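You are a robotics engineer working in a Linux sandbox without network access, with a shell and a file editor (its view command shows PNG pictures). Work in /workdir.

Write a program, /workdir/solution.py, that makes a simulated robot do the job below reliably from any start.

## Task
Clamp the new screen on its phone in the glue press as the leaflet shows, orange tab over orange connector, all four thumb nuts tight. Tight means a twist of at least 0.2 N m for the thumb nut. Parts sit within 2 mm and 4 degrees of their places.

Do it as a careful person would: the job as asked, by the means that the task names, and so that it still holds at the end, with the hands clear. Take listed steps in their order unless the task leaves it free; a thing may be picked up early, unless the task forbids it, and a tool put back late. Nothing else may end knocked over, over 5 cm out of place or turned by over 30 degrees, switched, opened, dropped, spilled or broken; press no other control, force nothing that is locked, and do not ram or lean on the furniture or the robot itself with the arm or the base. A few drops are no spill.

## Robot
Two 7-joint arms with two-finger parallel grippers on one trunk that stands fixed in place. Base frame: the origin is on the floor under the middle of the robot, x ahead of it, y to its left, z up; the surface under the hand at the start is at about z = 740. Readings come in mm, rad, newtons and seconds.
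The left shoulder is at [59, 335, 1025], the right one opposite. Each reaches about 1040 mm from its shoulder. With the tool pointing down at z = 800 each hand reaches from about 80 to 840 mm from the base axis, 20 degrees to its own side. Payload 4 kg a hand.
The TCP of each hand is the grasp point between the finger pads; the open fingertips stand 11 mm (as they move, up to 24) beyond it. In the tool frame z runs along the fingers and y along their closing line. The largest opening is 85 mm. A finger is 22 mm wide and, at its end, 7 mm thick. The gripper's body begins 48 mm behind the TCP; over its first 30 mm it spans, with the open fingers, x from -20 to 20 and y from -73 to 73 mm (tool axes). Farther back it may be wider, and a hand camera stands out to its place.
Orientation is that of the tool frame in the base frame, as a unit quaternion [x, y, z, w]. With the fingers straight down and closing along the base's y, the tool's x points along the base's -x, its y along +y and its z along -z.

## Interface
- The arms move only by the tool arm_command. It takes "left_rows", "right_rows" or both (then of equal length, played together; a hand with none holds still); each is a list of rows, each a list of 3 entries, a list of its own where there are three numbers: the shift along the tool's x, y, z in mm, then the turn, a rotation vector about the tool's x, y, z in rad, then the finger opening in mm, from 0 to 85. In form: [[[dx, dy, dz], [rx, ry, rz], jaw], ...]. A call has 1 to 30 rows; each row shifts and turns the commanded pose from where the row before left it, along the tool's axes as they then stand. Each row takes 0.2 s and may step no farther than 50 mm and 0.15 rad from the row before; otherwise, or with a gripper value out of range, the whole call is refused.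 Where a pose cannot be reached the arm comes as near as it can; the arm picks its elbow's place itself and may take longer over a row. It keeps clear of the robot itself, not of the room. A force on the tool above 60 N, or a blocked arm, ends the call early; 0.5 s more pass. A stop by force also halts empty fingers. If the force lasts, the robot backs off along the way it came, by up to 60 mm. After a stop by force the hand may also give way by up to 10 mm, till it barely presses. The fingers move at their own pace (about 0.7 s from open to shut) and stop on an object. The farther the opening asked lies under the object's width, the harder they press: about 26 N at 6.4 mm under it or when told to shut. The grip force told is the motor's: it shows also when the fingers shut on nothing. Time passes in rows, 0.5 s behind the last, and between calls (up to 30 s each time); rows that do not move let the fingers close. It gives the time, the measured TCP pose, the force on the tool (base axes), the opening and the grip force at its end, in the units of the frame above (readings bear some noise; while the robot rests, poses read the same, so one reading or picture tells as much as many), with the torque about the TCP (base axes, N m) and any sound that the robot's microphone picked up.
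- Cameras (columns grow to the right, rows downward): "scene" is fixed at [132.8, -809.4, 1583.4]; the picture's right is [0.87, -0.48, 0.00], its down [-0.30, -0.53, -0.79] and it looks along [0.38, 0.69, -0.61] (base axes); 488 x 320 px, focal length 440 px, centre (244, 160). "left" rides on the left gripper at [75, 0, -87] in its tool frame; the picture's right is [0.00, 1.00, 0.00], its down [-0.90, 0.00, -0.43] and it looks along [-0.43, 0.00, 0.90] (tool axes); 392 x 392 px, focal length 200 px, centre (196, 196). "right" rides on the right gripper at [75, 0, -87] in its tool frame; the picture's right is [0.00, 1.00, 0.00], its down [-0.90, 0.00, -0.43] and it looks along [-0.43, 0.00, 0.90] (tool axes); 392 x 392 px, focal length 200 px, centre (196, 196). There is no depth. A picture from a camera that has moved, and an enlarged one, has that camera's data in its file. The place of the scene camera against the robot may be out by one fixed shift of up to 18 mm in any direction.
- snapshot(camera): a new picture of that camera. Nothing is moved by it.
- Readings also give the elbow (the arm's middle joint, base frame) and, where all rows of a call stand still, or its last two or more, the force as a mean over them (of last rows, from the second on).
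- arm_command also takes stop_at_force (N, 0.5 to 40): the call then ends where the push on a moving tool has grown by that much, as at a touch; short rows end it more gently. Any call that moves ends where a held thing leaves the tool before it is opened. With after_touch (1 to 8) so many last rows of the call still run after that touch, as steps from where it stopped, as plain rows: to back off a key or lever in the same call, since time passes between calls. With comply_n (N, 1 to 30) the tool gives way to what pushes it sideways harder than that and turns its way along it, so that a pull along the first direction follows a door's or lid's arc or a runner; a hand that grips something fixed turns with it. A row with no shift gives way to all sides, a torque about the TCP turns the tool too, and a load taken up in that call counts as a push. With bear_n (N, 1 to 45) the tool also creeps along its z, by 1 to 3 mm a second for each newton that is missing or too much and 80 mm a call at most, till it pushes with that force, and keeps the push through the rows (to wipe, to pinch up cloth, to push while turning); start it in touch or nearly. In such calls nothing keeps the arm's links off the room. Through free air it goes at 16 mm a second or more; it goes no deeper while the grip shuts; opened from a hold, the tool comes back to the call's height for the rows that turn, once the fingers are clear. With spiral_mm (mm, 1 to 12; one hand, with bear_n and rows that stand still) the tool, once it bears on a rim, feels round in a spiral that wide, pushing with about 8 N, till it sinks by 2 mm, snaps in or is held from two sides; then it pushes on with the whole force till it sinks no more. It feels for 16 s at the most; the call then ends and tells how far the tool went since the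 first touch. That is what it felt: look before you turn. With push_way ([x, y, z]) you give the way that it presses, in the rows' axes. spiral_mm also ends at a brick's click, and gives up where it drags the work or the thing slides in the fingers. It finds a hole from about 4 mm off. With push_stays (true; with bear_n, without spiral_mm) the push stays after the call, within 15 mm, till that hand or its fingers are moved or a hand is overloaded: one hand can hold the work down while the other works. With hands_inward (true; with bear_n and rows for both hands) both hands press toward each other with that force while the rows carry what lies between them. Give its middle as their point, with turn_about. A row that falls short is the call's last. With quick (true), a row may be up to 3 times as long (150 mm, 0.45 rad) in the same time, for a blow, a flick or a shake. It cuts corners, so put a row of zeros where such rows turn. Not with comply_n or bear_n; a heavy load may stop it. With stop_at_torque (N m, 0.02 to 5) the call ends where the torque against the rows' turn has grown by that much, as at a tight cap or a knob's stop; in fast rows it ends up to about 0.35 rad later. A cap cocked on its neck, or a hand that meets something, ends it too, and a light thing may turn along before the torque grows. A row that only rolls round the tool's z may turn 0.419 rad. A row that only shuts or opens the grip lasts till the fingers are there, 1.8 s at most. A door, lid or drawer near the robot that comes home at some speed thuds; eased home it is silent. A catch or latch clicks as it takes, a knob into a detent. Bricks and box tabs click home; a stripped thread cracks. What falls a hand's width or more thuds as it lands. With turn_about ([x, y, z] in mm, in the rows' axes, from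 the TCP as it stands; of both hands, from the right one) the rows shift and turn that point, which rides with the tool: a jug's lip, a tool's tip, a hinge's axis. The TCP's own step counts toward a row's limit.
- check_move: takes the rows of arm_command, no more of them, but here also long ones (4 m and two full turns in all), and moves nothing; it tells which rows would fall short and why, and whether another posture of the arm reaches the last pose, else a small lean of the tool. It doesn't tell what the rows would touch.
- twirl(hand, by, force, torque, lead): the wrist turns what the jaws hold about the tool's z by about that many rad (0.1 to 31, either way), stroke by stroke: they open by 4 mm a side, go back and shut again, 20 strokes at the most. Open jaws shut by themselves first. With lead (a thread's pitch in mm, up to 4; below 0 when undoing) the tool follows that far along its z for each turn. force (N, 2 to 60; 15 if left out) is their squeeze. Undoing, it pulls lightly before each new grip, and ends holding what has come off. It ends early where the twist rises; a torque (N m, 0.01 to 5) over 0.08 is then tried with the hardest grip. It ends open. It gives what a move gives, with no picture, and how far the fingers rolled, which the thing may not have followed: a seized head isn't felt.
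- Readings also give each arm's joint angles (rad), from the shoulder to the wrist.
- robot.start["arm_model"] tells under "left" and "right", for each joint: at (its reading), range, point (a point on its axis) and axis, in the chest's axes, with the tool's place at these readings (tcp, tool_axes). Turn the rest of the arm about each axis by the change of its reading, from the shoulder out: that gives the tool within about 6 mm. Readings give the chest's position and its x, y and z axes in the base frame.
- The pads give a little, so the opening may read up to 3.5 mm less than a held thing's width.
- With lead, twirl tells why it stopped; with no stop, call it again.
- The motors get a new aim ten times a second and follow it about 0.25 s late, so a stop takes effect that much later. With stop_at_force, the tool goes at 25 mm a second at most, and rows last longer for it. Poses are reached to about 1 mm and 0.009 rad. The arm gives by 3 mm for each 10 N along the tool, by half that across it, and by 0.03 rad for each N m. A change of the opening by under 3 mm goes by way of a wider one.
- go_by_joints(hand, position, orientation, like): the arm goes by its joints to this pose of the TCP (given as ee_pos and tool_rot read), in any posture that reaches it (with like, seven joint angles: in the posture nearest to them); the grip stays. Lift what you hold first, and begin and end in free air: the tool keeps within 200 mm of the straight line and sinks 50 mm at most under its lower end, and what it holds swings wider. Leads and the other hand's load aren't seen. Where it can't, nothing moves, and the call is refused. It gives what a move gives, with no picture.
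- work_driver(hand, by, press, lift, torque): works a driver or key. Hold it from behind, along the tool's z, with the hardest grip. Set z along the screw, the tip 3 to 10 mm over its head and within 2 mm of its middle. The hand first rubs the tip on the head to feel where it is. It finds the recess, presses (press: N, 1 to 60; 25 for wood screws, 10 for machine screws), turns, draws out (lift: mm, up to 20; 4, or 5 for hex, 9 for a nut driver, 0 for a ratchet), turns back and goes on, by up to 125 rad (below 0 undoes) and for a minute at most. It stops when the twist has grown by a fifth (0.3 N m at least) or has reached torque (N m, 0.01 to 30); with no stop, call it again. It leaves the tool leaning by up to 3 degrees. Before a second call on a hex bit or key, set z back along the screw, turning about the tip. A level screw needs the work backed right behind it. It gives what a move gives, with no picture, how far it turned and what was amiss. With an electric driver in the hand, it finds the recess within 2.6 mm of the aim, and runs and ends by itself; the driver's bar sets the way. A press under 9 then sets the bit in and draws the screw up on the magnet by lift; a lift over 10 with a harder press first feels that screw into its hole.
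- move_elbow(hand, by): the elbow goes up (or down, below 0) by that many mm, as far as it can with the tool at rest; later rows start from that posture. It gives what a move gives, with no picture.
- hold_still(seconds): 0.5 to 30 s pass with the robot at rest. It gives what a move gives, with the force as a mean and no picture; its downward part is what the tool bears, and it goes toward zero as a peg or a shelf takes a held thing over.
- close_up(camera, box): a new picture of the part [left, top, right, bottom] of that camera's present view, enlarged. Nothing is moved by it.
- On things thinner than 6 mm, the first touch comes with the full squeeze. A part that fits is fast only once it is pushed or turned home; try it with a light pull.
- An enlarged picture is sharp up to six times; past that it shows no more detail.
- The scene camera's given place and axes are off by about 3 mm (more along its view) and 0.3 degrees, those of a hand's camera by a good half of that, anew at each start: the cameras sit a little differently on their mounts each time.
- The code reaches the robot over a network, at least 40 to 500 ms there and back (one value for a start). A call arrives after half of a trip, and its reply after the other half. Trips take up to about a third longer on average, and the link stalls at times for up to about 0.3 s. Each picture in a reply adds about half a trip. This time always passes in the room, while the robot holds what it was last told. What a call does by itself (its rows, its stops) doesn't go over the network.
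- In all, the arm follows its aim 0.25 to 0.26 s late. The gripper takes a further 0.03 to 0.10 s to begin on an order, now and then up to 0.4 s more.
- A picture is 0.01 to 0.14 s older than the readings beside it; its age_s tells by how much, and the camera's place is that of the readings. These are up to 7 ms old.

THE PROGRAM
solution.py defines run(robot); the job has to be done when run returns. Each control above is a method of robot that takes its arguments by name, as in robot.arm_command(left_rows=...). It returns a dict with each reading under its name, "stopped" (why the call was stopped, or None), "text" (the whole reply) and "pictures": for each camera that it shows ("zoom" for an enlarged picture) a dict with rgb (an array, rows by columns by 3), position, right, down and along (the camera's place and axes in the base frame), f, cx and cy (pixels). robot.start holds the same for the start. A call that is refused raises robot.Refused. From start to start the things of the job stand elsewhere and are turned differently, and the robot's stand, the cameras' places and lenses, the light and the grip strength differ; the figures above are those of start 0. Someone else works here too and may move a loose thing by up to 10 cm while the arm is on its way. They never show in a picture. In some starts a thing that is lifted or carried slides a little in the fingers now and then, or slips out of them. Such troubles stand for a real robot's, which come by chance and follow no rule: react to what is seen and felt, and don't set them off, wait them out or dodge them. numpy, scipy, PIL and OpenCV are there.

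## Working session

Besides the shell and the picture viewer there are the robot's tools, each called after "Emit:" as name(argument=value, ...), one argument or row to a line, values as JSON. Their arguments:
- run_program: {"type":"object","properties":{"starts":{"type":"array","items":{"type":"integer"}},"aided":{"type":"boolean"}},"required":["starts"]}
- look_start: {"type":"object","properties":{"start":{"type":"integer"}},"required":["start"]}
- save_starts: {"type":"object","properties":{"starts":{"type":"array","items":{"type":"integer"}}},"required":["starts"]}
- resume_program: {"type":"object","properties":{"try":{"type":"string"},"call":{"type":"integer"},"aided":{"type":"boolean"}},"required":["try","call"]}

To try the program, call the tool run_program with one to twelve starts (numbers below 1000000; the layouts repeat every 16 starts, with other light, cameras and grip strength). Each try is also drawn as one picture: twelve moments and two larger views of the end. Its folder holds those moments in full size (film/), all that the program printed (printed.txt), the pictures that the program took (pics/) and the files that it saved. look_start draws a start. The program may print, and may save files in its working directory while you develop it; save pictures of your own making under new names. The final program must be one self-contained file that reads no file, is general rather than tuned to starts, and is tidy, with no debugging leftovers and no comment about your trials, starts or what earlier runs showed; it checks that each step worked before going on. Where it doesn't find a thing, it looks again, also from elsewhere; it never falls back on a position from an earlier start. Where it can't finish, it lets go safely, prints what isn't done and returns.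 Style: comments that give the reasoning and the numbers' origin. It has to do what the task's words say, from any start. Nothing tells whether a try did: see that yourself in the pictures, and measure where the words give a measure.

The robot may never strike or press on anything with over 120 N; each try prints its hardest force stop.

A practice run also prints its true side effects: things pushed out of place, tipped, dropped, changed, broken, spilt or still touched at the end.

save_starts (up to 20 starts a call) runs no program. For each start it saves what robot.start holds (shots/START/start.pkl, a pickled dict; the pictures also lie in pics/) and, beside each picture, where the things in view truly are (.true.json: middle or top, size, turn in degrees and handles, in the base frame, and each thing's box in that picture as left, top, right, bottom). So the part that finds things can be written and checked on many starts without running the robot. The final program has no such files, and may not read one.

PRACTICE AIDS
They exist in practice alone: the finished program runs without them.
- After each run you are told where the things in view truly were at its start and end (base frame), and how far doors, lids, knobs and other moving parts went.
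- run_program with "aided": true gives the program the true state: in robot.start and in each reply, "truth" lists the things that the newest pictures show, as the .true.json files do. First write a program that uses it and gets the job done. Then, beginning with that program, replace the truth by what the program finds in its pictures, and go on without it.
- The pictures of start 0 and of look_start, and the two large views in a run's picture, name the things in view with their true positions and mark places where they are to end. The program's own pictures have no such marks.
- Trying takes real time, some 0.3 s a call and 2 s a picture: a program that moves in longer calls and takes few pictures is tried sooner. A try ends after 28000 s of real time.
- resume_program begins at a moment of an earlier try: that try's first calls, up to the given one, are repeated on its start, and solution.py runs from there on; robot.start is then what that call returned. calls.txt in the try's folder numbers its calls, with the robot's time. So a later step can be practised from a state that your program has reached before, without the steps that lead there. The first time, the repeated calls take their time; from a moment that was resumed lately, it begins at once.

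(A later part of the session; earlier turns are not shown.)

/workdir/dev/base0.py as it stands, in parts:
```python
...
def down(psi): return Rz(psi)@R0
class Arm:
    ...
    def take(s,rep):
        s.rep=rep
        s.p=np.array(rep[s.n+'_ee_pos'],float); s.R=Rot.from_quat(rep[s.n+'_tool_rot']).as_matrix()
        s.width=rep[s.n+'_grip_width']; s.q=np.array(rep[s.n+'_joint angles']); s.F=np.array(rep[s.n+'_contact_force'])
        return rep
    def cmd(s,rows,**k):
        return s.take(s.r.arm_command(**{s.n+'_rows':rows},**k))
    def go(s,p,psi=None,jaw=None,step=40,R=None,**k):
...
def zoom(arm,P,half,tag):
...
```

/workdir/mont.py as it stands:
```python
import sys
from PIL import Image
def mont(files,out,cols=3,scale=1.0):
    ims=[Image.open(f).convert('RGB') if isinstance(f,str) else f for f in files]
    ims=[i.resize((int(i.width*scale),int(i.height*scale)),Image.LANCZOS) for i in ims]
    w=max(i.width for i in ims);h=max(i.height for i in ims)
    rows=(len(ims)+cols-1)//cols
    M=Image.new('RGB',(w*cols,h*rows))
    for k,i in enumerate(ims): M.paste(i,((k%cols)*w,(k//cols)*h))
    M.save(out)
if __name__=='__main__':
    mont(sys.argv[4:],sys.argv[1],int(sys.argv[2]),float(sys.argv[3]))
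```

```bash
cd /workdir; cat runs/005_start0/printed.txt | cut -c1-170
```

```text
right go [ 420. -300. 1000.] -0.0 err [ 1.3 -0.6 -0.1] [ 0. -0. -0.] q [-0.1   0.19 -0.21  1.81  0.04  1.15  3.02] None [] 2.6
left go [560. -60. 880.] 1.57 err [-0.3  0.1 -0.7] [ 0.  0. -0.] q [ 0.6   0.92 -0.14  0.95  0.11  1.28  0.85] None [] 5.7
 cmd [0. 0. 0.] err [-0.1  0.1 -0.2] [0. 0. 0.] F [-0.3  0.6  0.2] 
 cmd [0. 0. 0.] err [-0.1  0.1 -0.1] [-0.   -2.83  0.  ] F [0.  0.1 0.1] 
 cmd [0.4 0.  0. ] err [0.2 1.  0.8] [-0.   -2.83  0.  ] F [-0.4 -0.2  0.1] 
 cmd [0.8 0.  0. ] err [-0.3  0.9  0.8] [-0.   -2.83  0.  ] F [ 0.3  0.2 -0.1] 
 cmd [1.2 0.  0. ] err [0.2 0.5 0.8] [0. 0. 0.] F [ 0.5  0.  -0.2] 
 cmd [1.6 0.  0. ] err [-0.2  0.5  0.8] [0. 0. 0.] F [ 0.   0.4 -0.3] 
 cmd [1.2 0.  0. ] err [0.2 0.5 0.9] [-0.   -2.83  0.  ] F [-0.1  0.2 -0.6] 
 cmd [0.8 0.  0. ] err [0.6 0.5 0.8] [-0.   -2.83  0.  ] F [-0.3  0.5  0.5] 
 cmd [0.4 0.  0. ] err [0.2 0.8 0.9] [-0.   -2.83  0.  ] F [-0.4 -0.6 -0.3] 
 cmd [0. 0. 0.] err [0.6 0.7 0.9] [-0.   -2.83  0.  ] F [ 0.7  0.3 -0.4] 
 cmd [0.  0.4 0. ] err [0.6 0.4 0.8] [0. 0. 0.] F [-0.5  0.2 -0.3] 
 cmd [0.  0.8 0. ] err [-0.5  0.6  1.1] [0. 0. 0.] F [-0.2 -0.5 -0.4] 
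 cmd [0.  1.2 0. ] err [-0.4  0.1  1.2] [-0.   -2.83  0.  ] F [-0.3  0.7  0.1] 
 cmd [0.  1.6 0. ] err [0.3 0.7 0.7] [0. 0. 0.] F [ 0.3  0.1 -0.7] 
 cmd [0.  1.2 0. ] err [0.3 1.  0.9] [-0.   -2.83  0.  ] F [-0.6  0.5  0.1] 
 cmd [0.  0.8 0. ] err [-0.6 -0.   1. ] [-0.   -2.83  0.  ] F [-0.8  0.8 -0.3] 
 cmd [0.  0.4 0. ] err [-0.5  0.6  0.8] [0. 0. 0.] F [ 0.7 -0.8 -0.2] 
 cmd [0. 0. 0.] err [0.5 0.4 0.9] [-0.   -2.83  0.  ] F [-0.9  0.   0.3] 
 cmd [  0.   0. -10.] err [0.5 0.6 0.7] [-0.   -2.83  0.  ] F [-0.7  0.1  0.6] 
 cmd [  0.   0. -20.] err [0.6 0.5 1.2] [-0.   -2.83  0.  ] F [-0.9  0.4  0.4] 
 cmd [  0.   0. -30.] err [-0.4  0.6  0.7] [0. 0. 0.] F [0.1 0.2 0.6] 
 cmd [  0.   0. -40.] err [0.1 0.4 0.9] [-0.   -2.83  0.  ] F [0.7 0.1 0.4] 
 cmd [  0.   0. -30.] err [0.1 0.4 0.9] [0. 0. 0.] F [0.2 0.  0. ] 
 cmd [  0.   0. -20.] err [0.5 0.2 0.2] [0. 0. 0.] F [-0.6  0.1 -0.8] 
 cmd [  0.   0. -22.] err [0.3 0.4 1.3] [-0.   -2.83  0.  ] F [-0.1  0.2  0.7] 
 cmd [  0.   0. -24.] err [0.4 0.5 0.4] [0. 0. 0.] F [0.6 0.2 0.4] 
 cmd [  0.   0. -26.] err [0.5 0.2 1.3] [-0.   -2.83  0.  ] F [-0.3  0.4  0. ] 
 cmd [  0.   0. -28.] err [-0.5  0.7  0.4] [0. 0. 0.] F [-0.3  0.5  0.3] 
left go [560. -60. 775.] 1.57 err [0.4 0.5 0.7] [ 0.  0. -0.] q [ 0.6   1.04 -0.13  1.05  0.13  1.06  0.84] None [] 31.5
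85 85.3 [561.1 -60.3 750.8] [ 0.  -0.4 -0.1] stopped in row 27 (left hand): the force on the tool changed by as much as was asked; the commanded pose now lies on the row'
    [561.1 -60.4 750.8] [0.4 0.  0.5]
    [561.2 -60.4 750.8] [-0.5  0.3  3.1]
    [561.2 -60.4 750.8] [-0.7  0.4  4.6]
left go [560. -60. 775.] 1.57 err [-0.6 -0.4  0.3] [-0.   -0.01  0.01] q [ 0.6   1.03 -0.13  1.07  0.13  1.04  0.82] None [] 47.3
60 60.3 [560.5 -60.4 759.1] [-0.3  0.   1.4] stopped in row 20 (left hand): the force on the tool changed by as much as was asked; the commanded pose now lies on the row'
    [560.5 -60.4 759.1] [0.  0.2 1. ]
    [560.6 -60.4 759. ] [ 0.6 -0.6  1.8]
    [560.7 -60.5 758.9] [ 0.9 -0.1  3.7]
left go [560. -60. 775.] 1.57 err [ 0.3 -0.2  1.1] [ 0.  0. -0.] q [ 0.6   1.04 -0.14  1.05  0.14  1.06  0.83] None [] 61.7
26 26.4 [560.1 -60.3 763.8] [-1.  -0.2  0.5] stopped in row 15 (left hand): the force on the tool changed by as much as was asked; the commanded pose now lies on the row'
    [560.2 -60.3 763.8] [-0.1 -0.4  0.2]
    [560.2 -60.3 763.8] [-0.6  1.   2.1]
    [560.2 -60.3 763.8] [-0.3  1.1  5. ]
left go [560. -60. 775.] 1.57 err [ 0.1  0.  -0.5] [ 0.  0. -0.] q [ 0.6   1.04 -0.14  1.05  0.14  1.06  0.83] None [] 75.5
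0 0.2 [559.8 -60.  763.9] [0.5 1.1 1.1] stopped in row 14 (left hand): the force on the tool changed by as much as was asked; the commanded pose now lies on the row's lin
    [559.9 -60.1 763.9] [-0.4  0.6  0.1]
    [559.9 -60.1 763.9] [-0.5  1.5  2.5]
    [559.9 -60.1 763.9] [-1.1  0.5  4.1]
time_s: 86.2
left_ee_pos: [559.9, -60.1, 763.9]
left_tool_rot: [-0.706, 0.708, 0.001, 0.0]
left_contact_force: [-1.1, 0.5, 4.1]
left_mean force: [-0.97, 0.76, 4.03]
left_wrist_torque: [0.0, 0.0, 0.01]
left_grip_width: 0.2
left_grip_force: 19.0
left_joint angles: [0.6, 1.056, -0.141, 1.056, 0.141, 1.037, 0.831]
left_elbow: [361.9, 127.0, 1231.6]
right_ee_pos: [421.1, -300.7, 999.9]
right_tool_rot: [0.001, 1.0, 0.001, 0.0]
right_contact_force: [-0.2, 0.4, 0.3]
right_mean force: [-0.06, -0.29, -0.22]
right_wrist_torque: [0.02, 0.01, -0.01]
right_grip_width: 85.2
right_grip_force: 0.0
right_joint angles: [-0.101, 0.19, -0.211, 1.808, 0.042, 1.147, 3.016]
right_elbow: [138.9, -343.5, 1439.3]
chest position: [-0.3, 0.0, 1024.8]
chest axes: [[1.0, 0.0, 0.0001], [0.0, 1.0, 0.0], [-0.0001, 0.0, 1.0]]
left go [560. -60. 850.] 1.57 err [0.  0.3 1.7] [-0.    0.    0.01] q [ 0.59  0.95 -0.15  0.99  0.13  1.21  0.83] None [] 89.2
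left go [560. -60. 850.] 1.57 err [-0.1 -0.8  0. ] [ 0.01 -0.   -0.  ] q [ 0.6   0.95 -0.15  0.99  0.14  1.21  0.83] None [] 90.1
left go [560. -60. 850.] 1.57 err [0.6 0.3 0. ] [-0.  0. -0.] q [ 0.59  0.95 -0.16  0.99  0.13  1.21  0.84] None [] 93.0
left go [560.6 -59.7 880. ] 0.0 err [ 0.1  0.2 -0.5] [-0.01  0.    0.  ] q [ 0.46  0.97 -0.5   0.94  0.42  1.31  2.26] None [] 97.9
left go [545. 315. 880.] 0.0 err [-2.1 -1.   2. ] [ 0. -0.  0.] q [ 0.4   0.41  0.45  2.27  0.95 -0.19  2.12] None [] 100.9
left go [545. 315. 810.] 0.0 err [0.1 0.2 0.4] [ 0. -0.  0.] q [ 0.52  0.68  0.64  2.33  0.72 -0.5   2.28] None [] 102.0
left go [545.1 315.2 880. ] 0.0 err [ 0.9  0.4 -0.1] [0. 0. 0.] q [-0.45  0.74 -0.81  1.6   0.59  1.06  2.62] None [] 105.5
left go [455. 316. 880.] 0.0 err [-0.2 -0.6 -0.8] [-0.    0.01 -0.  ] q [-0.58  0.39 -0.8   2.49  2.2   0.41  0.91] None [] 108.4
left go [455. 316. 810.] 0.0 err [ 3.  -3.2 78.3] [ 0.02 -0.02 -0.02] q [-0.77  0.51 -1.14  2.49  1.98  0.61  1.15] stopped in row 1 (left hand): the arm was blocked (upp
left go [458.  312.8 880. ] 0.0 err [ 5.  -0.8 14.5] [ 0.03 -0.3  -0.03] q [-0.74  0.52 -1.12  2.15  0.98  0.69  2.15] stopped in row 5 (left hand): the arm was blocked (
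left go [535. 100. 880.] 0.0 err [ 0.4  0.2 -0.9] [ 0. -0.  0.] q [ 0.11  0.65 -0.78  2.02  1.56  0.79  1.18] None [] 117.0
left go [535. 100. 810.] 0.0 err [-1.   0.1 -0.2] [0. 0. 0.] q [ 0.17  0.81 -0.71  2.07  1.82  0.83  0.92] None [] 118.2
left go [534.  100.1 880. ] 0.0 err [1.1 0.3 1.2] [-0.  0. -0.] q [-0.09  0.94 -1.09  1.43  0.84  1.27  2.08] None [] 120.8
```

```bash
cd /workdir; python3 - <<'EOF'
import pickle
from PIL import Image
from mont import mont
L=pickle.load(open('runs/005_start0/log.pkl','rb'))
im=[Image.fromarray(l['pic']['rgb']) for l in L]
mont([im[i] for i in (0,1,2,3,5,7)],'pics/m1.png',3,1.2)
EOF
grep -m1 "stopped in row 27" runs/005_start0/printed.txt
```

```text
85 85.3 [561.1 -60.3 750.8] [ 0.  -0.4 -0.1] stopped in row 27 (left hand): the force on the tool changed by as much as was asked; the commanded pose now lies on the row's line, as far along as the tool got
```

View /workdir/pics/m1.png

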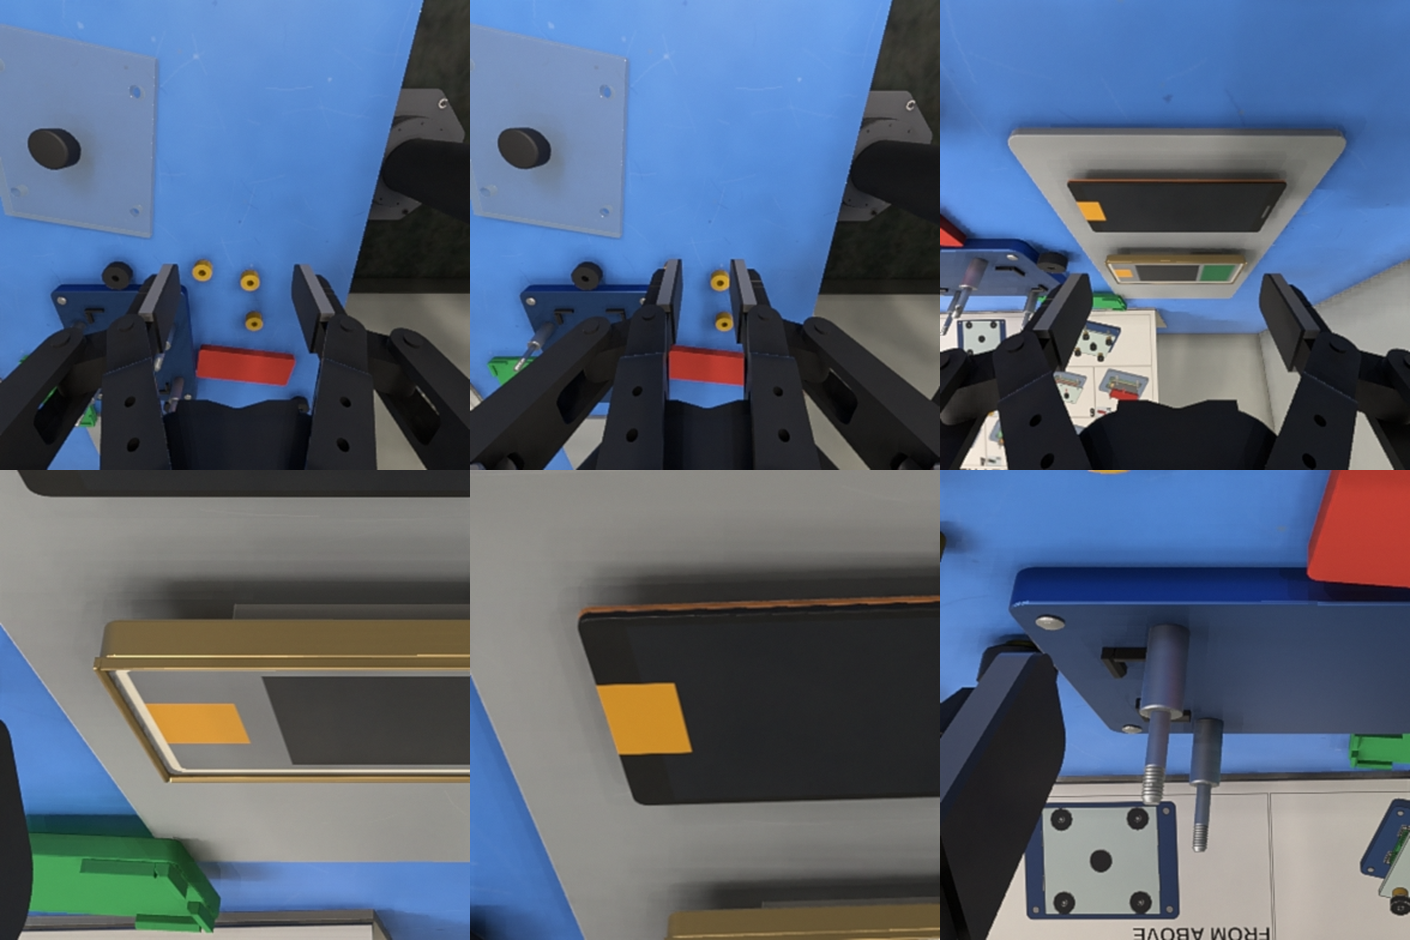

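```bash
cd /workdir; cat > dev/an3.py <<'EOF'
import pickle,numpy as np,cv2,sys
from scipy.spatial.transform import Rotation as Rot
from scipy.ndimage import map_coordinates, gaussian_filter1d
from scipy.signal import find_peaks
from PIL import Image
sys.path.insert(0,'.')
np.set_printoptions(precision=2,suppress=True,linewidth=170)
L=pickle.load(open('runs/004_start0/log.pkl','rb')); L2=pickle.load(open('runs/005_start0/log.pkl','rb'))
def fix(pic,dz=0):
    C=np.stack([pic['right'],pic['down'],pic['along']],1)
    p=dict(pic); p['pos']=pic['position']+C@(np.array([-0.644,0.483,-1.424])+dz*np.array([0,-.43,.903])); p['C']=C@Rot.from_rotvec([1.978e-3,.757e-3,-1.96e-3]).as_matrix()
    return p
def proj(p,P):
    d=(np.asarray(P,float)-p['pos'])@p['C']; return d[...,:2]/d[...,2:]*p['f']+[p['cx']-.5,p['cy']-.5]
def samp(p,P):
    u=proj(p,P); return np.stack([map_coordinates(p['rgb'][...,c].astype(float),[u[...,1],u[...,0]],order=1) for c in range(3)],-1)
def edges(p,a,b,w,thr=12,step=.05):
    a=np.array(a,float);b=np.array(b,float);n=np.linalg.norm(b-a);t=np.arange(0,n,step);d=(b-a)/n
    s=np.cross(d,[0,0,1]) if abs(d[2])<.9 else np.array([0,1.,0])
    P=a+t[:,None,None]*d+np.linspace(-w,w,9)[None,:,None]*s
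    v=samp(p,P).mean(1); g=np.linalg.norm(gaussian_filter1d(v,2,axis=0,order=1),axis=1)/step
    k,_=find_peaks(g,height=thr,prominence=thr*.7); ax=np.argmax(abs(d))
    return ' '.join(f'{(a+t[i]*d)[ax]:.2f}({g[i]:.0f})' for i in k)
def ortho(p,c,hx,hy,s):
    X,Y=np.meshgrid(np.arange(c[0]+hx,c[0]-hx,-s),np.arange(c[1]+hy,c[1]-hy,-s),indexing='ij')
    return Image.fromarray(samp(p,np.stack([X,Y,np.full_like(X,c[2])],-1)).astype(np.uint8))
if __name__=='__main__':
  for dz in (0,2):
    print('dz',dz)
    for i in (17,16,18):
        print('phone x',i,edges(fix(L[i]['pic'],dz),[608,270,759.5],[672,270,759.5],2,30))
    for i in (19,18,16):
        print('screen x',i,edges(fix(L[i]['pic'],dz),[520,267,756],[580,267,756],2,30))
    print('screen y',edges(fix(L[19]['pic'],dz),[550,250,756],[550,380,756],2,20))
    print('screen y',edges(fix(L[19]['pic'],dz),[565,250,756],[565,380,756],2,20))
    print('phone y',edges(fix(L[17]['pic'],dz),[640,250,759.5],[640,380,759.5],2,20))
    print('side screen y',edges(fix(L2[5]['pic'],dz),[550,250,756],[550,290,756],2,20))
    print('side screen x',edges(fix(L2[5]['pic'],dz),[515,266,756],[580,266,756],2,20))
    print('side phone x',edges(fix(L2[3]['pic'],dz),[600,270,759.5],[680,270,759.5],2,20))
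EOF
python3 dev/an3.py
```

```text
dz 0
phone x 17 613.20(152) 613.80(252) 614.60(137) 615.50(294) 617.15(287) 630.60(155) 649.00(145) 662.50(280) 664.15(278) 665.10(86) 665.50(160) 666.25(183)
phone x 16 613.90(84) 615.55(164) 617.10(167) 630.70(72) 648.90(65) 662.55(164) 664.05(167) 665.55(59) 666.35(66)
phone x 18 615.70(71) 617.45(133) 619.20(137) 632.60(59) 651.10(58) 664.50(126) 666.35(143) 667.85(95) 668.90(72)
screen x 19 525.40(220) 540.80(332) 559.35(286) 574.90(212)
screen x 18 525.25(106) 540.75(116) 559.30(112) 575.00(115)
screen x 16 524.15(116) 539.30(148) 557.80(144) 573.90(33) 577.15(44)
screen y 255.25(895) 258.25(209) 270.75(309) 368.20(134) 369.60(161) 372.30(85) 377.40(21)
screen y 255.30(900) 258.05(264) 372.30(84) 376.50(23)
phone y 254.95(835) 256.05(315) 256.40(444) 257.40(115) 258.30(285) 259.95(252) 274.45(141) 280.35(217) 335.40(169) 339.70(119) 366.10(116) 370.20(186) 372.05(236) 372.90(130) 373.85(282) 374.80(267)
side screen y 257.55(167) 270.10(335)
side screen x 517.05(32) 518.85(32) 523.15(67) 524.50(186) 525.70(92) 526.20(57) 541.45(271) 559.85(266) 575.05(215)
side phone x 604.00(86) 616.60(249) 617.15(315) 618.05(39) 621.20(229) 621.70(84) 622.60(57) 635.95(98) 654.45(81) 668.30(150) 669.70(182) 672.35(168) 673.75(39) 675.85(70)
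dz 2
phone x 17 613.55(153) 614.15(253) 614.90(139) 615.80(297) 617.45(290) 630.75(155) 648.90(145) 662.25(283) 663.90(283) 664.80(88) 665.25(160) 665.95(186)
phone x 16 614.25(83) 615.85(166) 617.40(169) 630.85(73) 648.80(66) 662.25(165) 663.80(169) 665.25(59) 666.05(67)
phone x 18 614.95(72) 616.65(134) 618.35(139) 631.60(60) 649.90(59) 663.20(128) 664.95(145) 666.45(96) 667.50(73)
screen x 19 525.65(223) 540.90(335) 559.25(291) 574.65(214)
screen x 18 525.55(108) 540.85(118) 559.20(114) 574.70(117)
screen x 16 525.50(117) 540.50(150) 558.80(146) 574.65(34) 577.90(44)
screen y 255.45(895) 258.40(213) 270.80(311) 367.10(135) 368.45(163) 371.15(86) 376.20(22)
screen y 255.50(899) 258.25(266) 371.15(85) 375.30(23)
phone y 255.20(836) 256.25(316) 256.60(446) 257.60(116) 258.45(289) 260.15(254) 274.45(142) 280.30(218) 334.70(171) 338.90(120) 365.00(117) 369.05(188) 370.90(238) 371.75(131) 372.65(285) 373.60(270)
side screen y 258.15(167) 270.55(339)
side screen x 516.45(31) 518.25(31) 522.55(66) 523.80(193) 525.05(99) 525.50(63) 540.65(276) 558.80(270) 573.90(214)
side phone x 601.70(74) 614.00(253) 614.55(321) 615.40(39) 618.50(237) 619.00(89) 632.95(101) 651.05(83) 664.70(153) 666.00(186) 668.65(175) 670.00(40) 672.05(73)
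```

```bash
cd /workdir; cat dev/base0.py > solution.py; cat >> solution.py <<'EOF'
def run(robot):
    np.set_printoptions(precision=2,suppress=True,linewidth=200)
    import builtins
    L=Arm(robot,'left'); Rr=Arm(robot,'right')
    r=robot.snapshot(camera='left'); print('KEYS',list(r),r['text'])
    r=robot.close_up(camera='left',box=[10.5,10.5,110.5,60.5]); print('KEYS',list(r),r['text'],r['pictures']['zoom']['rgb'].shape,r['pictures']['zoom']['f'],r['pictures']['zoom']['cx'],r['pictures']['zoom']['cy'])
    Rr.go([420,-300,1000],-np.pi/2)
    c=np.array([675,100,760.])
    def lean(psi,az,t):
        return down(psi).T@Rot.from_rotvec(np.array([np.sin(az),-np.cos(az),0])*t).as_matrix()@down(psi)
    def look(arm,c,psi,h,back=20,az=0,t=0,half=110,tag='press'):
        R=down(psi)@lean(psi,az,t)
        v=R@[-.25,0,.968]
        cam=c-v*h
        arm.go(cam-R@[75,0,-87.5],psi,R=lean(psi,az,t)); arm.take(robot.hold_still(seconds=.5))
        zoom(arm,c,half,tag)
    for psi,t,h in [(.6,.1,230),(np.pi/2,0,230),(np.pi,0,230),(np.pi,.45,200),(1.5*np.pi,.15,230),(np.pi,0,300),(np.pi/2,.4,200)]:
        look(L,c,psi,h,az=-.35,t=t)
    look(L,np.array([780,140,750.]),np.pi/2,150,az=-.2,t=.2,half=45,tag='mould')
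    look(L,np.array([780,220,750.]),np.pi/2,150,az=-.2,t=.2,half=45,tag='mould')
    look(L,np.array([780,180,750.]),np.pi/2,170,az=-.2,t=.5,half=70,tag='mould')
    look(L,np.array([640,315,760.]),np.pi/2,170,az=0,t=.5,half=70,tag='phone')
    look(L,np.array([550,315,760.]),np.pi/2,170,az=0,t=.5,half=70,tag='screen')
    def touch(a,name,x,y,z,psi,jaw=0):
        a.go([a.p[0],a.p[1],850],jaw=jaw); a.go([x,y,850],psi); a.go([x,y,z+24+6])
        r=a.cmd([[[0,0,2],[0,0,0],jaw]]*6,stop_at_force=2.5)
        a.cmd([[[0,0,.7],[0,0,0],jaw]])
        print('TOUCH',name,a.p-[0,0,23.9],a.F,r['stopped'] is not None)
        a.cmd([[[0,0,-15],[0,0,0],jaw]])
    touch(L,'screen',550,316,756,np.pi/2)
    touch(L,'phone floor',640,315,761,np.pi/2)
    touch(L,'phone rim',640-25.5,315,763,np.pi)
    touch(L,'board',700,315,746,np.pi/2)
    touch(L,'base',675,100,753,np.pi/2)
    touch(L,'stud',675-46,100+48,805,np.pi/2)
    touch(L,'guide',675-25,100+65,759,np.pi/2)
    touch(L,'pad',549,129,749,np.pi/2)
    touch(L,'nut',477,202,754,np.pi/2)
    touch(L,'buffer',541,57,750,np.pi/2)
    L.go([500,330,950],np.pi/2,jaw=85)
    for psi,t,h in [(-.6,.35,230),(-np.pi/2,.15,230),(-np.pi,.15,230),(-1.5*np.pi,.35,230)]:
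        look(Rr,c,psi,h,az=.6,t=t)
    c=np.array([683,-119,746.])
    for psi,t,h in [(-np.pi,0,200),(-np.pi/2,0,200),(-np.pi/2,.5,200)]:
        look(Rr,c,psi,h,az=.3,t=t,half=100,tag='plate')
    touch(Rr,'plate',683-35,-119,747,-np.pi)
    touch(Rr,'knob',683,-119,772,-np.pi)
    touch(Rr,'table',560,-119,740,-np.pi)
EOF
sed -i 's/^        print(s.n,.go.*$/        if rep["stopped"] or np.abs(s.p-p).max()>2.5: print(s.n,"go",np.round(p,1),round(psi,2),"err",np.round(s.p-p,2),s.q,rep["stopped"])/' solution.py
```

```text
(no output)
```

Emit:
run_program(
  starts=[0],
)

```text
start 0: the program ran to its end; ended at 186 s after 139 calls; force stops 0; side effects: none; picture: runs/006_start0/film.png
truly, at the start (base frame, mm): phone mould middle [782.0, 179.0, 748.0], turned -89.0 degrees; open phone middle [640.0, 315.0, 757.0], turned -90.0 degrees; replacement screen middle [550.0, 316.0, 754.0], turned -90.0 degrees; pressure pad middle [549.0, 129.0, 744.0], turned 171.0 degrees; press plate middle [683.0, -119.0, 756.0], turned -100.0 degrees; rubber buffer middle [592.0, -8.0, 745.0], turned -31.0 degrees; rubber buffer middle [546.0, 4.0, 745.0], turned 49.0 degrees; rubber buffer middle [646.0, -223.0, 745.0], turned 11.0 degrees; rubber buffer middle [541.0, 57.0, 745.0], turned 112.0 degrees; thumb nut middle [477.0, 202.0, 747.0], turned 96.0 degrees; thumb nut middle [641.0, 201.0, 747.0], turned -168.0 degrees; thumb nut middle [487.0, -241.0, 747.0], turned 176.0 degrees; thumb nut middle [671.0, -5.0, 747.0], turned -110.0 degrees; screen parts board middle [640.0, 315.0, 746.0], turned -90.0 degrees
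truly, at the end (base frame, mm): phone mould middle [782.0, 179.0, 748.0], turned -89.0 degrees; open phone middle [640.0, 315.0, 757.0], turned -90.0 degrees; replacement screen middle [550.0, 316.0, 754.0], turned -90.0 degrees; pressure pad middle [549.0, 128.0, 744.0], turned 171.0 degrees; press plate middle [683.0, -119.0, 756.0], turned -100.0 degrees; rubber buffer middle [592.0, -8.0, 745.0], turned -31.0 degrees; rubber buffer middle [546.0, 4.0, 745.0], turned 49.0 degrees; rubber buffer middle [646.0, -223.0, 745.0], turned 11.0 degrees; rubber buffer middle [540.0, 56.0, 745.0], turned 112.0 degrees; thumb nut middle [476.0, 202.0, 747.0], turned 96.0 degrees; thumb nut middle [641.0, 201.0, 747.0], turned -168.0 degrees; thumb nut middle [487.0, -241.0, 747.0], turned 176.0 degrees; thumb nut middle [671.0, -5.0, 747.0], turned -110.0 degrees; screen parts board middle [640.0, 315.0, 746.0], turned -90.0 degrees; loan phone middle [728.0, -425.0, 814.0], turned -90.0 degrees; loan phone middle [776.0, -425.0, 814.0], turned -90.0 degrees
KEYS ['stopped', 'text', 'taken', 'pictures'] taken
KEYS ['stopped', 'text', '3.92 times; it has an f, cx and cy of its own', 'pictures'] 3.92 times; it has an f, cx and cy of its own (392, 392, 3) 784.2 727.2 768.3
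TOUCH screen [549.9 315.8 755.4] [-0.8  0.3  2.1] True
TOUCH phone floor [640.2 315.4 760. ] [-1.   0.5  2. ] True
TOUCH phone rim [614.7 315.1 761.1] [-0.8  0.2  1.8] True
TOUCH board [700.1 315.1 745.7] [-1.5 -0.3  1.7] True
TOUCH base [675.7  99.2 752.1] [-1.5  0.   1.1] True
TOUCH stud [629.1 148.4 801.1] [-0.7  0.1  2.3] True
TOUCH guide [649.2 165.1 756. ] [-1.   0.3  2.7] True
TOUCH pad [547.9 127.9 748.6] [0.8 0.8 1.3] True
TOUCH nut [477.1 201.3 754.1] [ 0.4 -0.2  2.5] True
TOUCH buffer [540.4  56.1 750. ] [0.7 1.5 2.4] True
TOUCH plate [ 647.8 -119.2  747.9] [-0.4 -0.1  2.7] True
TOUCH knob [ 682.9 -120.7  771.9] [ 0.7 -0.6  2.4] True
TOUCH table [ 560.1 -119.   740. ] [-0.1 -0.8  1.6] True
```

```bash
cd /workdir; cat > dev/an4.py <<'EOF'
import pickle,numpy as np,cv2,sys
from scipy.optimize import least_squares
sys.path.insert(0,'.');sys.path.insert(0,'dev')
from an3 import *
from mont import mont
L3=pickle.load(open('runs/006_start0/log.pkl','rb'))
a=np.arctan2(.43,.9028); M=np.array([[0,1,0],[-np.cos(a),0,-np.sin(a)],[-np.sin(a),0,np.cos(a)]]).T
def view(l,x,mode):
    pic=l['pic'];C=np.stack([pic['right'],pic['down'],pic['along']],1); R=C@M.T
    p=dict(pic); p['pos']=(pic['position'] if mode==0 else l['p']+R@[75,0,-87.5])+R@x[:3]; p['C']=R@Rot.from_rotvec(x[3:6]).as_matrix()@M
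    return p
def back(p,u,z):
    d=p['C']@[(u[0]+.5-p['cx'])/p['f'],(u[1]+.5-p['cy'])/p['f'],1]
    return p['pos']+d*(z-p['pos'][2])/d[2]
CAL={}
for hand in('left','right'):
    obs=[]
    for i,l in enumerate(L3):
        if l['tag']!='press' or l['hand']!=hand: continue
        p=view(l,np.zeros(6),0); im=p['rgb'].astype(float)
        if __name__=='__main__': print(hand,l['p'],p['pos']-view(l,np.zeros(6),1)['pos'])
        m=((im[...,0]>0.7*im[...,2])&(im[...,0]>80)&(im[...,2]>70)).astype(np.uint8)
        n,lab,st,cen=cv2.connectedComponentsWithStats(m)
        for k in range(1,n):
            if st[k,4]<15 or st[k,0]==0 or st[k,1]==0 or st[k,0]+st[k,2]>=392 or st[k,1]+st[k,3]>=392: continue
            P=back(p,cen[k],753)
            for j,(sx,sy) in enumerate([(-1,-1),(-1,1),(1,-1),(1,1)]):
                if np.hypot(P[0]-675-sx*55,P[1]-99-sy*77)<3: obs.append((l,j,cen[k]))
    for mode in (1,0):
        def res(x):
            r=[]
            for l,j,u in obs:
                p=view(l,x,mode); P=x[6+3*j:9+3*j]
                r+=list((proj(p,P)-u)/p['f']*np.linalg.norm(P-p['pos']))
            return np.array(r+list(x[:3]/30))
        s=least_squares(res,np.r_[np.zeros(6),np.ravel([[675+sx*55,99+sy*77,753] for sx,sy in [(-1,-1),(-1,1),(1,-1),(1,1)]])],x_scale='jac')
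        if __name__=='__main__': print(hand,mode,len(obs),s.x[:3],s.x[3:6]*1000,s.x[6:],s.fun.std())
    CAL[hand]=s.x[:6]
V=[view(l,CAL[l['hand']],0) for l in L3]
if __name__=='__main__':
    mont([Image.fromarray(V[i]['rgb']) for i in (7,8,9,10,16,18)],'pics/m1.png',3,1.2)
EOF
python3 dev/an4.py
```

```text
left [677.  115.3 895.3] [ 0.04 -1.26  0.16]
left [674.8 116.8 895.7] [ 0.4  -1.24  0.18]
left [657.4 100.4 895.2] [ 0.11 -1.3   0.37]
left [609.4 114.9 846. ] [ 0.16 -1.33 -0.  ]
left [654.8  90.2 894.5] [ 0.21 -1.48  0.06]
left [675.2  99.  962.6] [ 0.32 -1.01  0.1 ]
left [637.1 139.  854.5] [ 0.12 -1.38 -0.12]
left 1 24 [-0.29 -0.44  1.71] [ 1.41  3.39 -4.03] [619.98  22.97 752.53 619.81 176.69 752.94 729.89  23.15 752.71 729.67 176.98 752.79] 0.11282372179483946
left 0 24 [ 0.   -1.11  1.57] [-0.6   2.55 -7.56] [620.4   21.38 752.73 619.7  175.25 753.01 730.42  21.9  752.71 729.67 175.93 752.69] 0.10703535011824804
right [651.   64.6 888.8] [-0.91 -0.13  0.34]
right [657.3  71.  891.7] [-0.64  0.02  0.28]
right [641.5  89.  891.7] [-0.65 -0.29  0.15]
right [636.2  91.  890.1] [-0.42 -0.16  0.29]
right 1 10 [ 0.67 -2.34 -0.6 ] [-11.16   5.21  -9.06] [  620.37    22.38   753.94  1668.37 -1487.3  10979.75   730.6     23.36   753.94   729.11   177.34   754.65] 0.08225553441402568
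right 0 10 [1.05 0.33 0.21] [-4.58  2.81  8.47] [   618.59     23.34    754.03  -1518.08   3431.48 -19036.63    728.53     22.51    753.76    729.82    176.27    754.22] 0.03885374912238887
```

View /workdir/pics/m1.png

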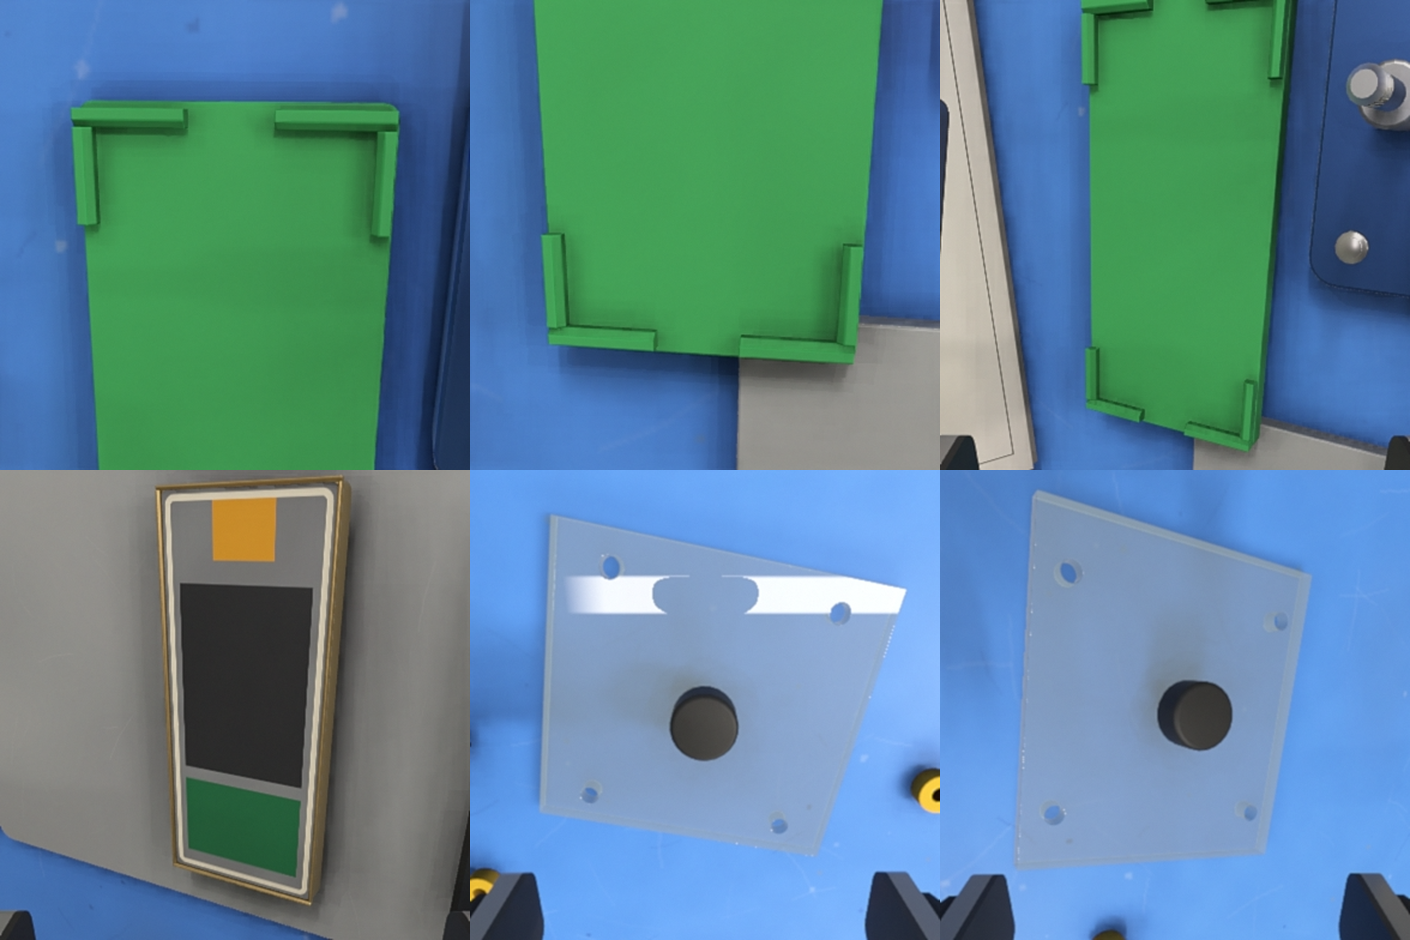

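```bash
cd /workdir; sed -i 's/return np.array(r+list(x\[:3\]\/30))/return np.array(r+list(x[:3]\/12)+list(x[3:6]*40))/; s/for mode in (1,0)/for mode in (0,1)/; s/V=\[view(l,CAL\[l\[.hand.\]\],0)/V=[view(l,CAL[l["hand"]],1)/' dev/an4.py; cat > dev/an5.py <<'EOF'
import sys; sys.path.insert(0,'dev'); sys.path.insert(0,'.')
from an4 import *
print(CAL)
V0=[view(l,CAL[l['hand']],1) for l in L]
V2=[view(l,CAL[l['hand']],1) for l in L2]
cx,cy=674.85,99.95
print('stud tips (z=801.1)')
for i,(sx,sy) in ((2,(-1,-1)),(3,(-1,1)),(8,(-1,-1)),(10,(1,-1))):
    x,y=cx+sx*46,cy+sy*48
    print(i,'x',edges(V0[i],[x-7,y,801.1],[x+7,y,801.1],.3,25),'| y',edges(V0[i],[x,y-7,801.1],[x,y+7,801.1],.3,25))
print('guides z=752')
for i,(sx,sy) in ((2,(-1,-1)),(3,(-1,1)),(4,(1,-1)),(5,(1,1)),(8,(-1,-1)),(10,(1,-1))):
  for z in (752,756):
    print(i,z,'x',edges(V0[i],[cx+sx*25,cy+sy*56,z],[cx+sx*38,cy+sy*56,z],1,15),'| y',edges(V0[i],[cx+sx*24,cy+sy*58,z],[cx+sx*24,cy+sy*72,z],1,15))
print('rivet',edges(V0[2],[cx-62,cy-77,752.3],[cx-48,cy-77,752.3],.3,60),edges(V0[2],[cx-55,cy-84,752.3],[cx-55,cy-70,752.3],.3,60))
print('base x',edges(V[2],[cx-75,cy,752],[cx+75,cy,752],3,8),'y',edges(V[2],[cx+20,cy-95,752],[cx+20,cy+95,752],3,8))
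print('side stud z',edges(V2[7],[cx-46,cy-48,745],[cx-46,cy-48,808],1,15))
ims=[ortho(V[16],[683,-119,748],85,85,.3),ortho(V[17],[683,-119,748],85,85,.3),ortho(V0[27],[487,-241,754],17,17,.06)]
for im in ims[:2]: pass
mont(ims,'pics/m1.png',3,1)
EOF
python3 dev/an5.py
```

```text
{'left': array([-0.2 , -0.39,  1.58,  0.  ,  0.  , -0.  ]), 'right': array([ 0.91, -0.41,  0.06, -0.01,  0.  ,  0.  ])}
stud tips (z=801.1)
2 x  | y 53.60(141) 54.10(567) 57.95(677)
3 x  | y 141.10(71) 142.00(101) 145.85(159) 146.45(176)
8 x 623.50(240) 623.85(101) | y 53.40(197) 53.80(71) 54.45(248) 57.85(357)
10 x 723.60(127) 724.00(220) | y 53.25(223) 54.15(286) 58.00(373)
guides z=752
2 752 x 645.95(39) 644.90(366) 643.20(160) 640.90(422) | y 37.85(71) 36.70(203) 35.85(72) 33.80(168) 31.50(340)
2 756 x 645.90(42) 644.85(367) 643.15(166) 640.95(427) | y 39.00(73) 37.85(208) 37.05(74) 35.05(172) 32.80(346)
3 752 x 648.40(27) 645.05(90) 643.75(26) 643.30(77) 641.35(57) 641.00(93) 637.70(38) | y 163.20(88) 164.10(105) 165.40(19) 165.75(47) 166.10(15) 168.10(76) 168.50(65) 169.20(20) 171.60(23)
3 756 x 648.30(27) 645.00(89) 643.70(24) 643.30(77) 641.40(58) 641.05(96) 637.80(37) | y 162.00(90) 162.90(107) 164.20(21) 164.50(50) 166.80(77) 167.20(64) 167.90(21) 170.25(23)
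4 752 x 705.45(299) 706.35(122) 707.80(43) 708.30(90) 708.60(19) 710.20(110) 710.70(214) | y 38.50(43) 36.65(165) 35.85(69) 33.80(137) 31.45(221)
4 756 x 704.25(306) 705.15(125) 706.60(46) 707.05(94) 707.40(20) 708.95(113) 709.45(216) | y 39.10(45) 37.80(173) 37.05(78) 35.00(135) 32.75(222)
5 752 x 701.90(16) 705.55(114) 706.45(100) 708.00(63) 708.45(38) 710.35(74) 710.85(87) | y 163.15(97) 164.05(97) 165.65(47) 166.05(23) 168.05(73) 168.40(74) 171.75(22)
5 756 x 700.75(17) 704.40(115) 705.25(102) 706.80(62) 707.25(37) 709.10(74) 709.55(89) | y 161.95(93) 162.85(99) 164.45(40) 164.80(25) 166.75(72) 167.10(74) 170.40(25)
8 752 x 644.35(331) 642.20(146) 639.90(273) | y 38.80(40) 37.75(69) 36.85(244) 36.35(67) 34.50(178) 32.55(123) 32.20(418) 29.40(18)
8 756 x 645.80(24) 644.90(327) 642.75(148) 640.45(279) | y 39.40(40) 38.35(70) 37.45(246) 36.95(68) 35.15(181) 33.25(122) 32.90(419) 30.15(18)
10 752 x 704.80(318) 705.35(98) 706.70(43) 707.05(102) 709.05(109) 709.45(257) | y 39.40(28) 37.85(65) 36.80(213) 36.25(71) 34.45(165) 32.15(294) 29.35(16)
10 756 x 704.15(320) 704.70(99) 706.00(41) 706.40(103) 708.35(111) 708.70(260) | y 39.30(37) 38.45(65) 37.40(215) 36.90(69) 35.10(167) 32.85(295) 30.10(15)
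rivet 616.30(493) 617.15(287) 617.50(160) 617.80(292) 618.95(110) 621.55(191) 622.45(177) 622.80(262) 624.25(243) 19.40(318) 20.10(95) 24.65(153) 25.00(173) 25.35(302) 26.70(273) 27.10(303)
base x 603.40(71) 607.75(30) 609.90(39) 610.65(15) 735.30(8) 738.40(9) 740.15(74) 740.65(29) 742.90(41) 748.40(18) y 13.10(121) 31.70(147) 34.05(92) 36.75(156) 39.30(18) 163.20(65) 164.20(46) 168.50(33) 187.80(11) 189.65(17)
side stud z 749.30(33) 773.90(264) 774.65(308) 775.35(35) 777.10(133) 778.40(56) 781.75(221) 792.80(150) 794.40(57) 795.05(313) 796.90(22) 798.10(240) 798.45(242) 799.65(432) 801.10(129) 801.50(181) 803.80(81) 804.30(51) 805.05(38) 806.75(268)
```

View /workdir/pics/m1.png

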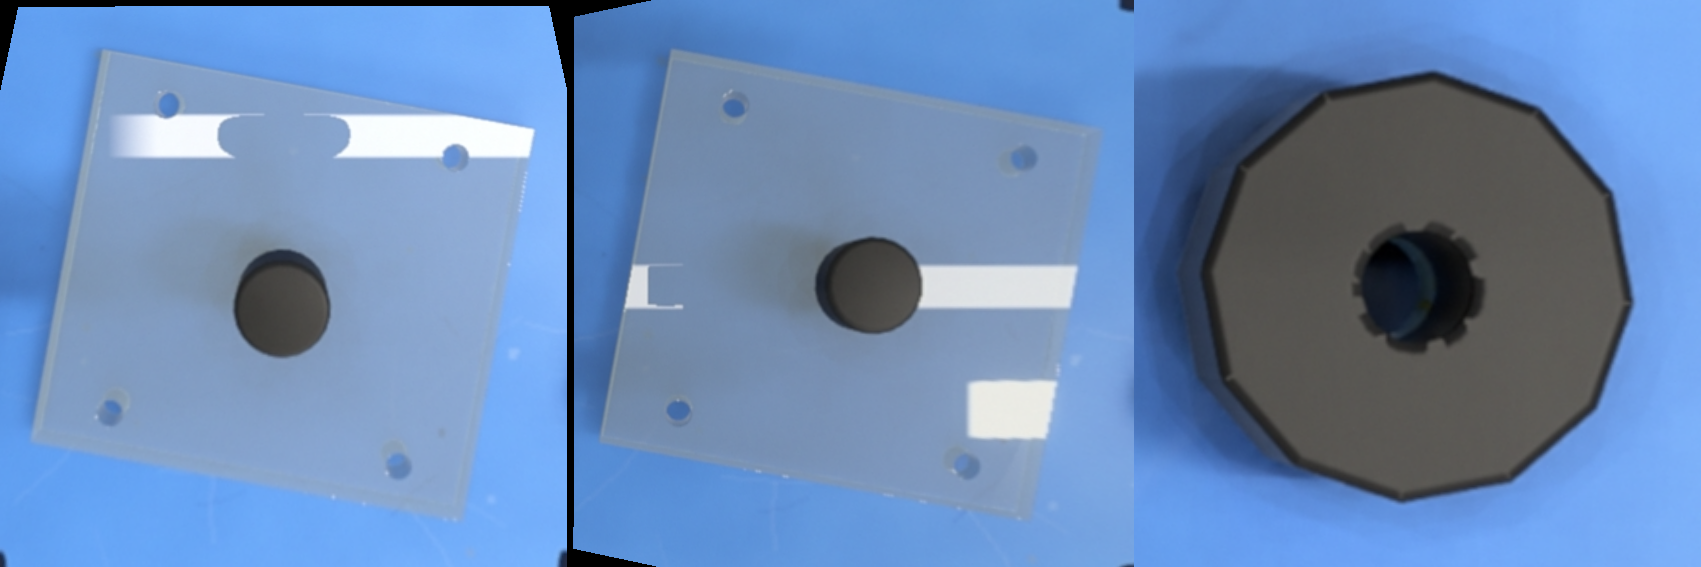

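```bash
cd /workdir; python3 - <<'EOF'
import sys; sys.path.insert(0,'dev'); sys.path.insert(0,'.')
from an4 import *
V0=[view(l,CAL[l['hand']],1) for l in L]
cx,cy=674.85,99.95
for i,(sx,sy) in ((2,(-1,-1)),(3,(-1,1)),(8,(-1,-1)),(10,(1,-1)),(4,(1,-1)),(5,(1,1))):
    x,y=cx+sx*47,cy+sy*44
    print(i,'x',edges(V0[i],[x-7,y,801.1],[x+7,y,801.1],.3,40),'| y',edges(V0[i],[x,y-7,801.1],[x,y+7,801.1],.3,40))
EOF
sed -i 's/^        print(s.n,.go.*$/        if rep["stopped"] or np.abs(s.p-p).max()>2.5: print(s.n,"go",np.round(p,1),round(psi,2),"err",np.round(s.p-p,2),s.q,rep["stopped"])/' dev/base0.py
cat dev/base0.py > solution.py; cat >> solution.py <<'EOF'
def show(a,r,tag):
    a.take(r); n=a.n
    print(tag,'t',r['time_s'],a.p,'q7',a.q[6],'w',a.width,'g',r[n+'_grip_force'],'F',a.F,'T',r[n+'_wrist_torque'],'|',r['stopped'],'|',{k:v for k,v in r.items() if not k.startswith(('left','right','chest','time_s','text','stopped','pictures'))})
def run(robot):
    np.set_printoptions(precision=2,suppress=True,linewidth=200)
    L=Arm(robot,'left'); Rr=Arm(robot,'right')
    Rr.go([420,-300,1000],-np.pi/2)
    L.go([477,202,850],np.pi,jaw=42); L.go([477,202,775]); L.go([477,202,766])
    for j in (30,24,22,20,0): show(L,L.cmd([[[0,0,0],[0,0,0],j]]),'grip %d'%j)
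    L.jaw=0
    L.go([477,202,840]); zoom(L,L.p+[0,0,-12],25,'held')
    s=np.array([627.85,143.95,0])
    L.go(s+[0,0,840]); L.go(s+[0,0,832]); L.go(s+[0,0,832]); zoom(L,L.p+[0,0,-12],25,'held')
    show(L,L.cmd([[[0,0,1],[0,0,0],0]]*20,stop_at_force=3),'touch')
    for k in range(3): show(L,L.cmd([[[0,0,1],[0,0,0],0]]),'push')
    zoom(L,L.p+[0,0,-12],25,'held')
    show(L,L.cmd([[[0,0,0],[0,0,0],0]]*5,bear_n=4),'bear')
    for k in range(4):
        show(L,L.cmd([[[0,0,0],[0,0,.2],0]]*3,bear_n=4),'turn')
    show(L,L.cmd([[[0,0,0],[0,0,0],36]]),'open')
    zoom(L,L.p+[0,0,-12],25,'held')
    for k in range(2):
        r=robot.twirl(hand='left',by=6.28,lead=1.0,torque=.3); show(L,r,'twirl'); 
        zoom(L,L.p+[0,0,-12],25,'held')
    r=robot.twirl(hand='left',by=31,lead=1.0,torque=.3); show(L,r,'twirl'); print(r['text'])
    zoom(L,L.p+[0,0,-12],25,'held')
    L.jaw=40; L.go(L.p+[0,0,40])
EOF
```

```text
2 x 625.55(114) 626.35(628) 630.35(661) 631.35(152) | y 53.65(128) 54.10(505) 57.95(621) 59.40(49) 59.80(72) 60.55(53) 62.55(140)
3 x 625.65(265) 626.50(128) 630.45(165) 631.55(262) | y 139.25(300) 140.90(108) 142.05(59) 145.75(118) 146.35(199)
8 x 623.55(264) 623.85(89) 625.25(169) 625.90(314) 629.75(363) 630.25(41) 631.35(46) 632.40(141) 634.60(106) | y 53.35(189) 54.20(389) 58.15(453) 59.20(111)
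10 x 716.05(447) 716.80(89) 717.10(99) 717.70(56) 718.25(122) 719.30(267) 723.25(180) 723.70(254) 724.05(197) | y 53.45(177) 54.15(241) 57.95(329) 58.95(103)
4 x 716.55(182) 717.30(93) 719.05(125) 720.25(98) 724.15(169) | y 54.05(202) 57.95(232) 59.35(136)
5 x 716.85(121) 718.25(87) 720.25(67) 724.45(304) 725.80(203) | y 140.20(286) 141.85(66) 145.75(81) 146.30(198)
```

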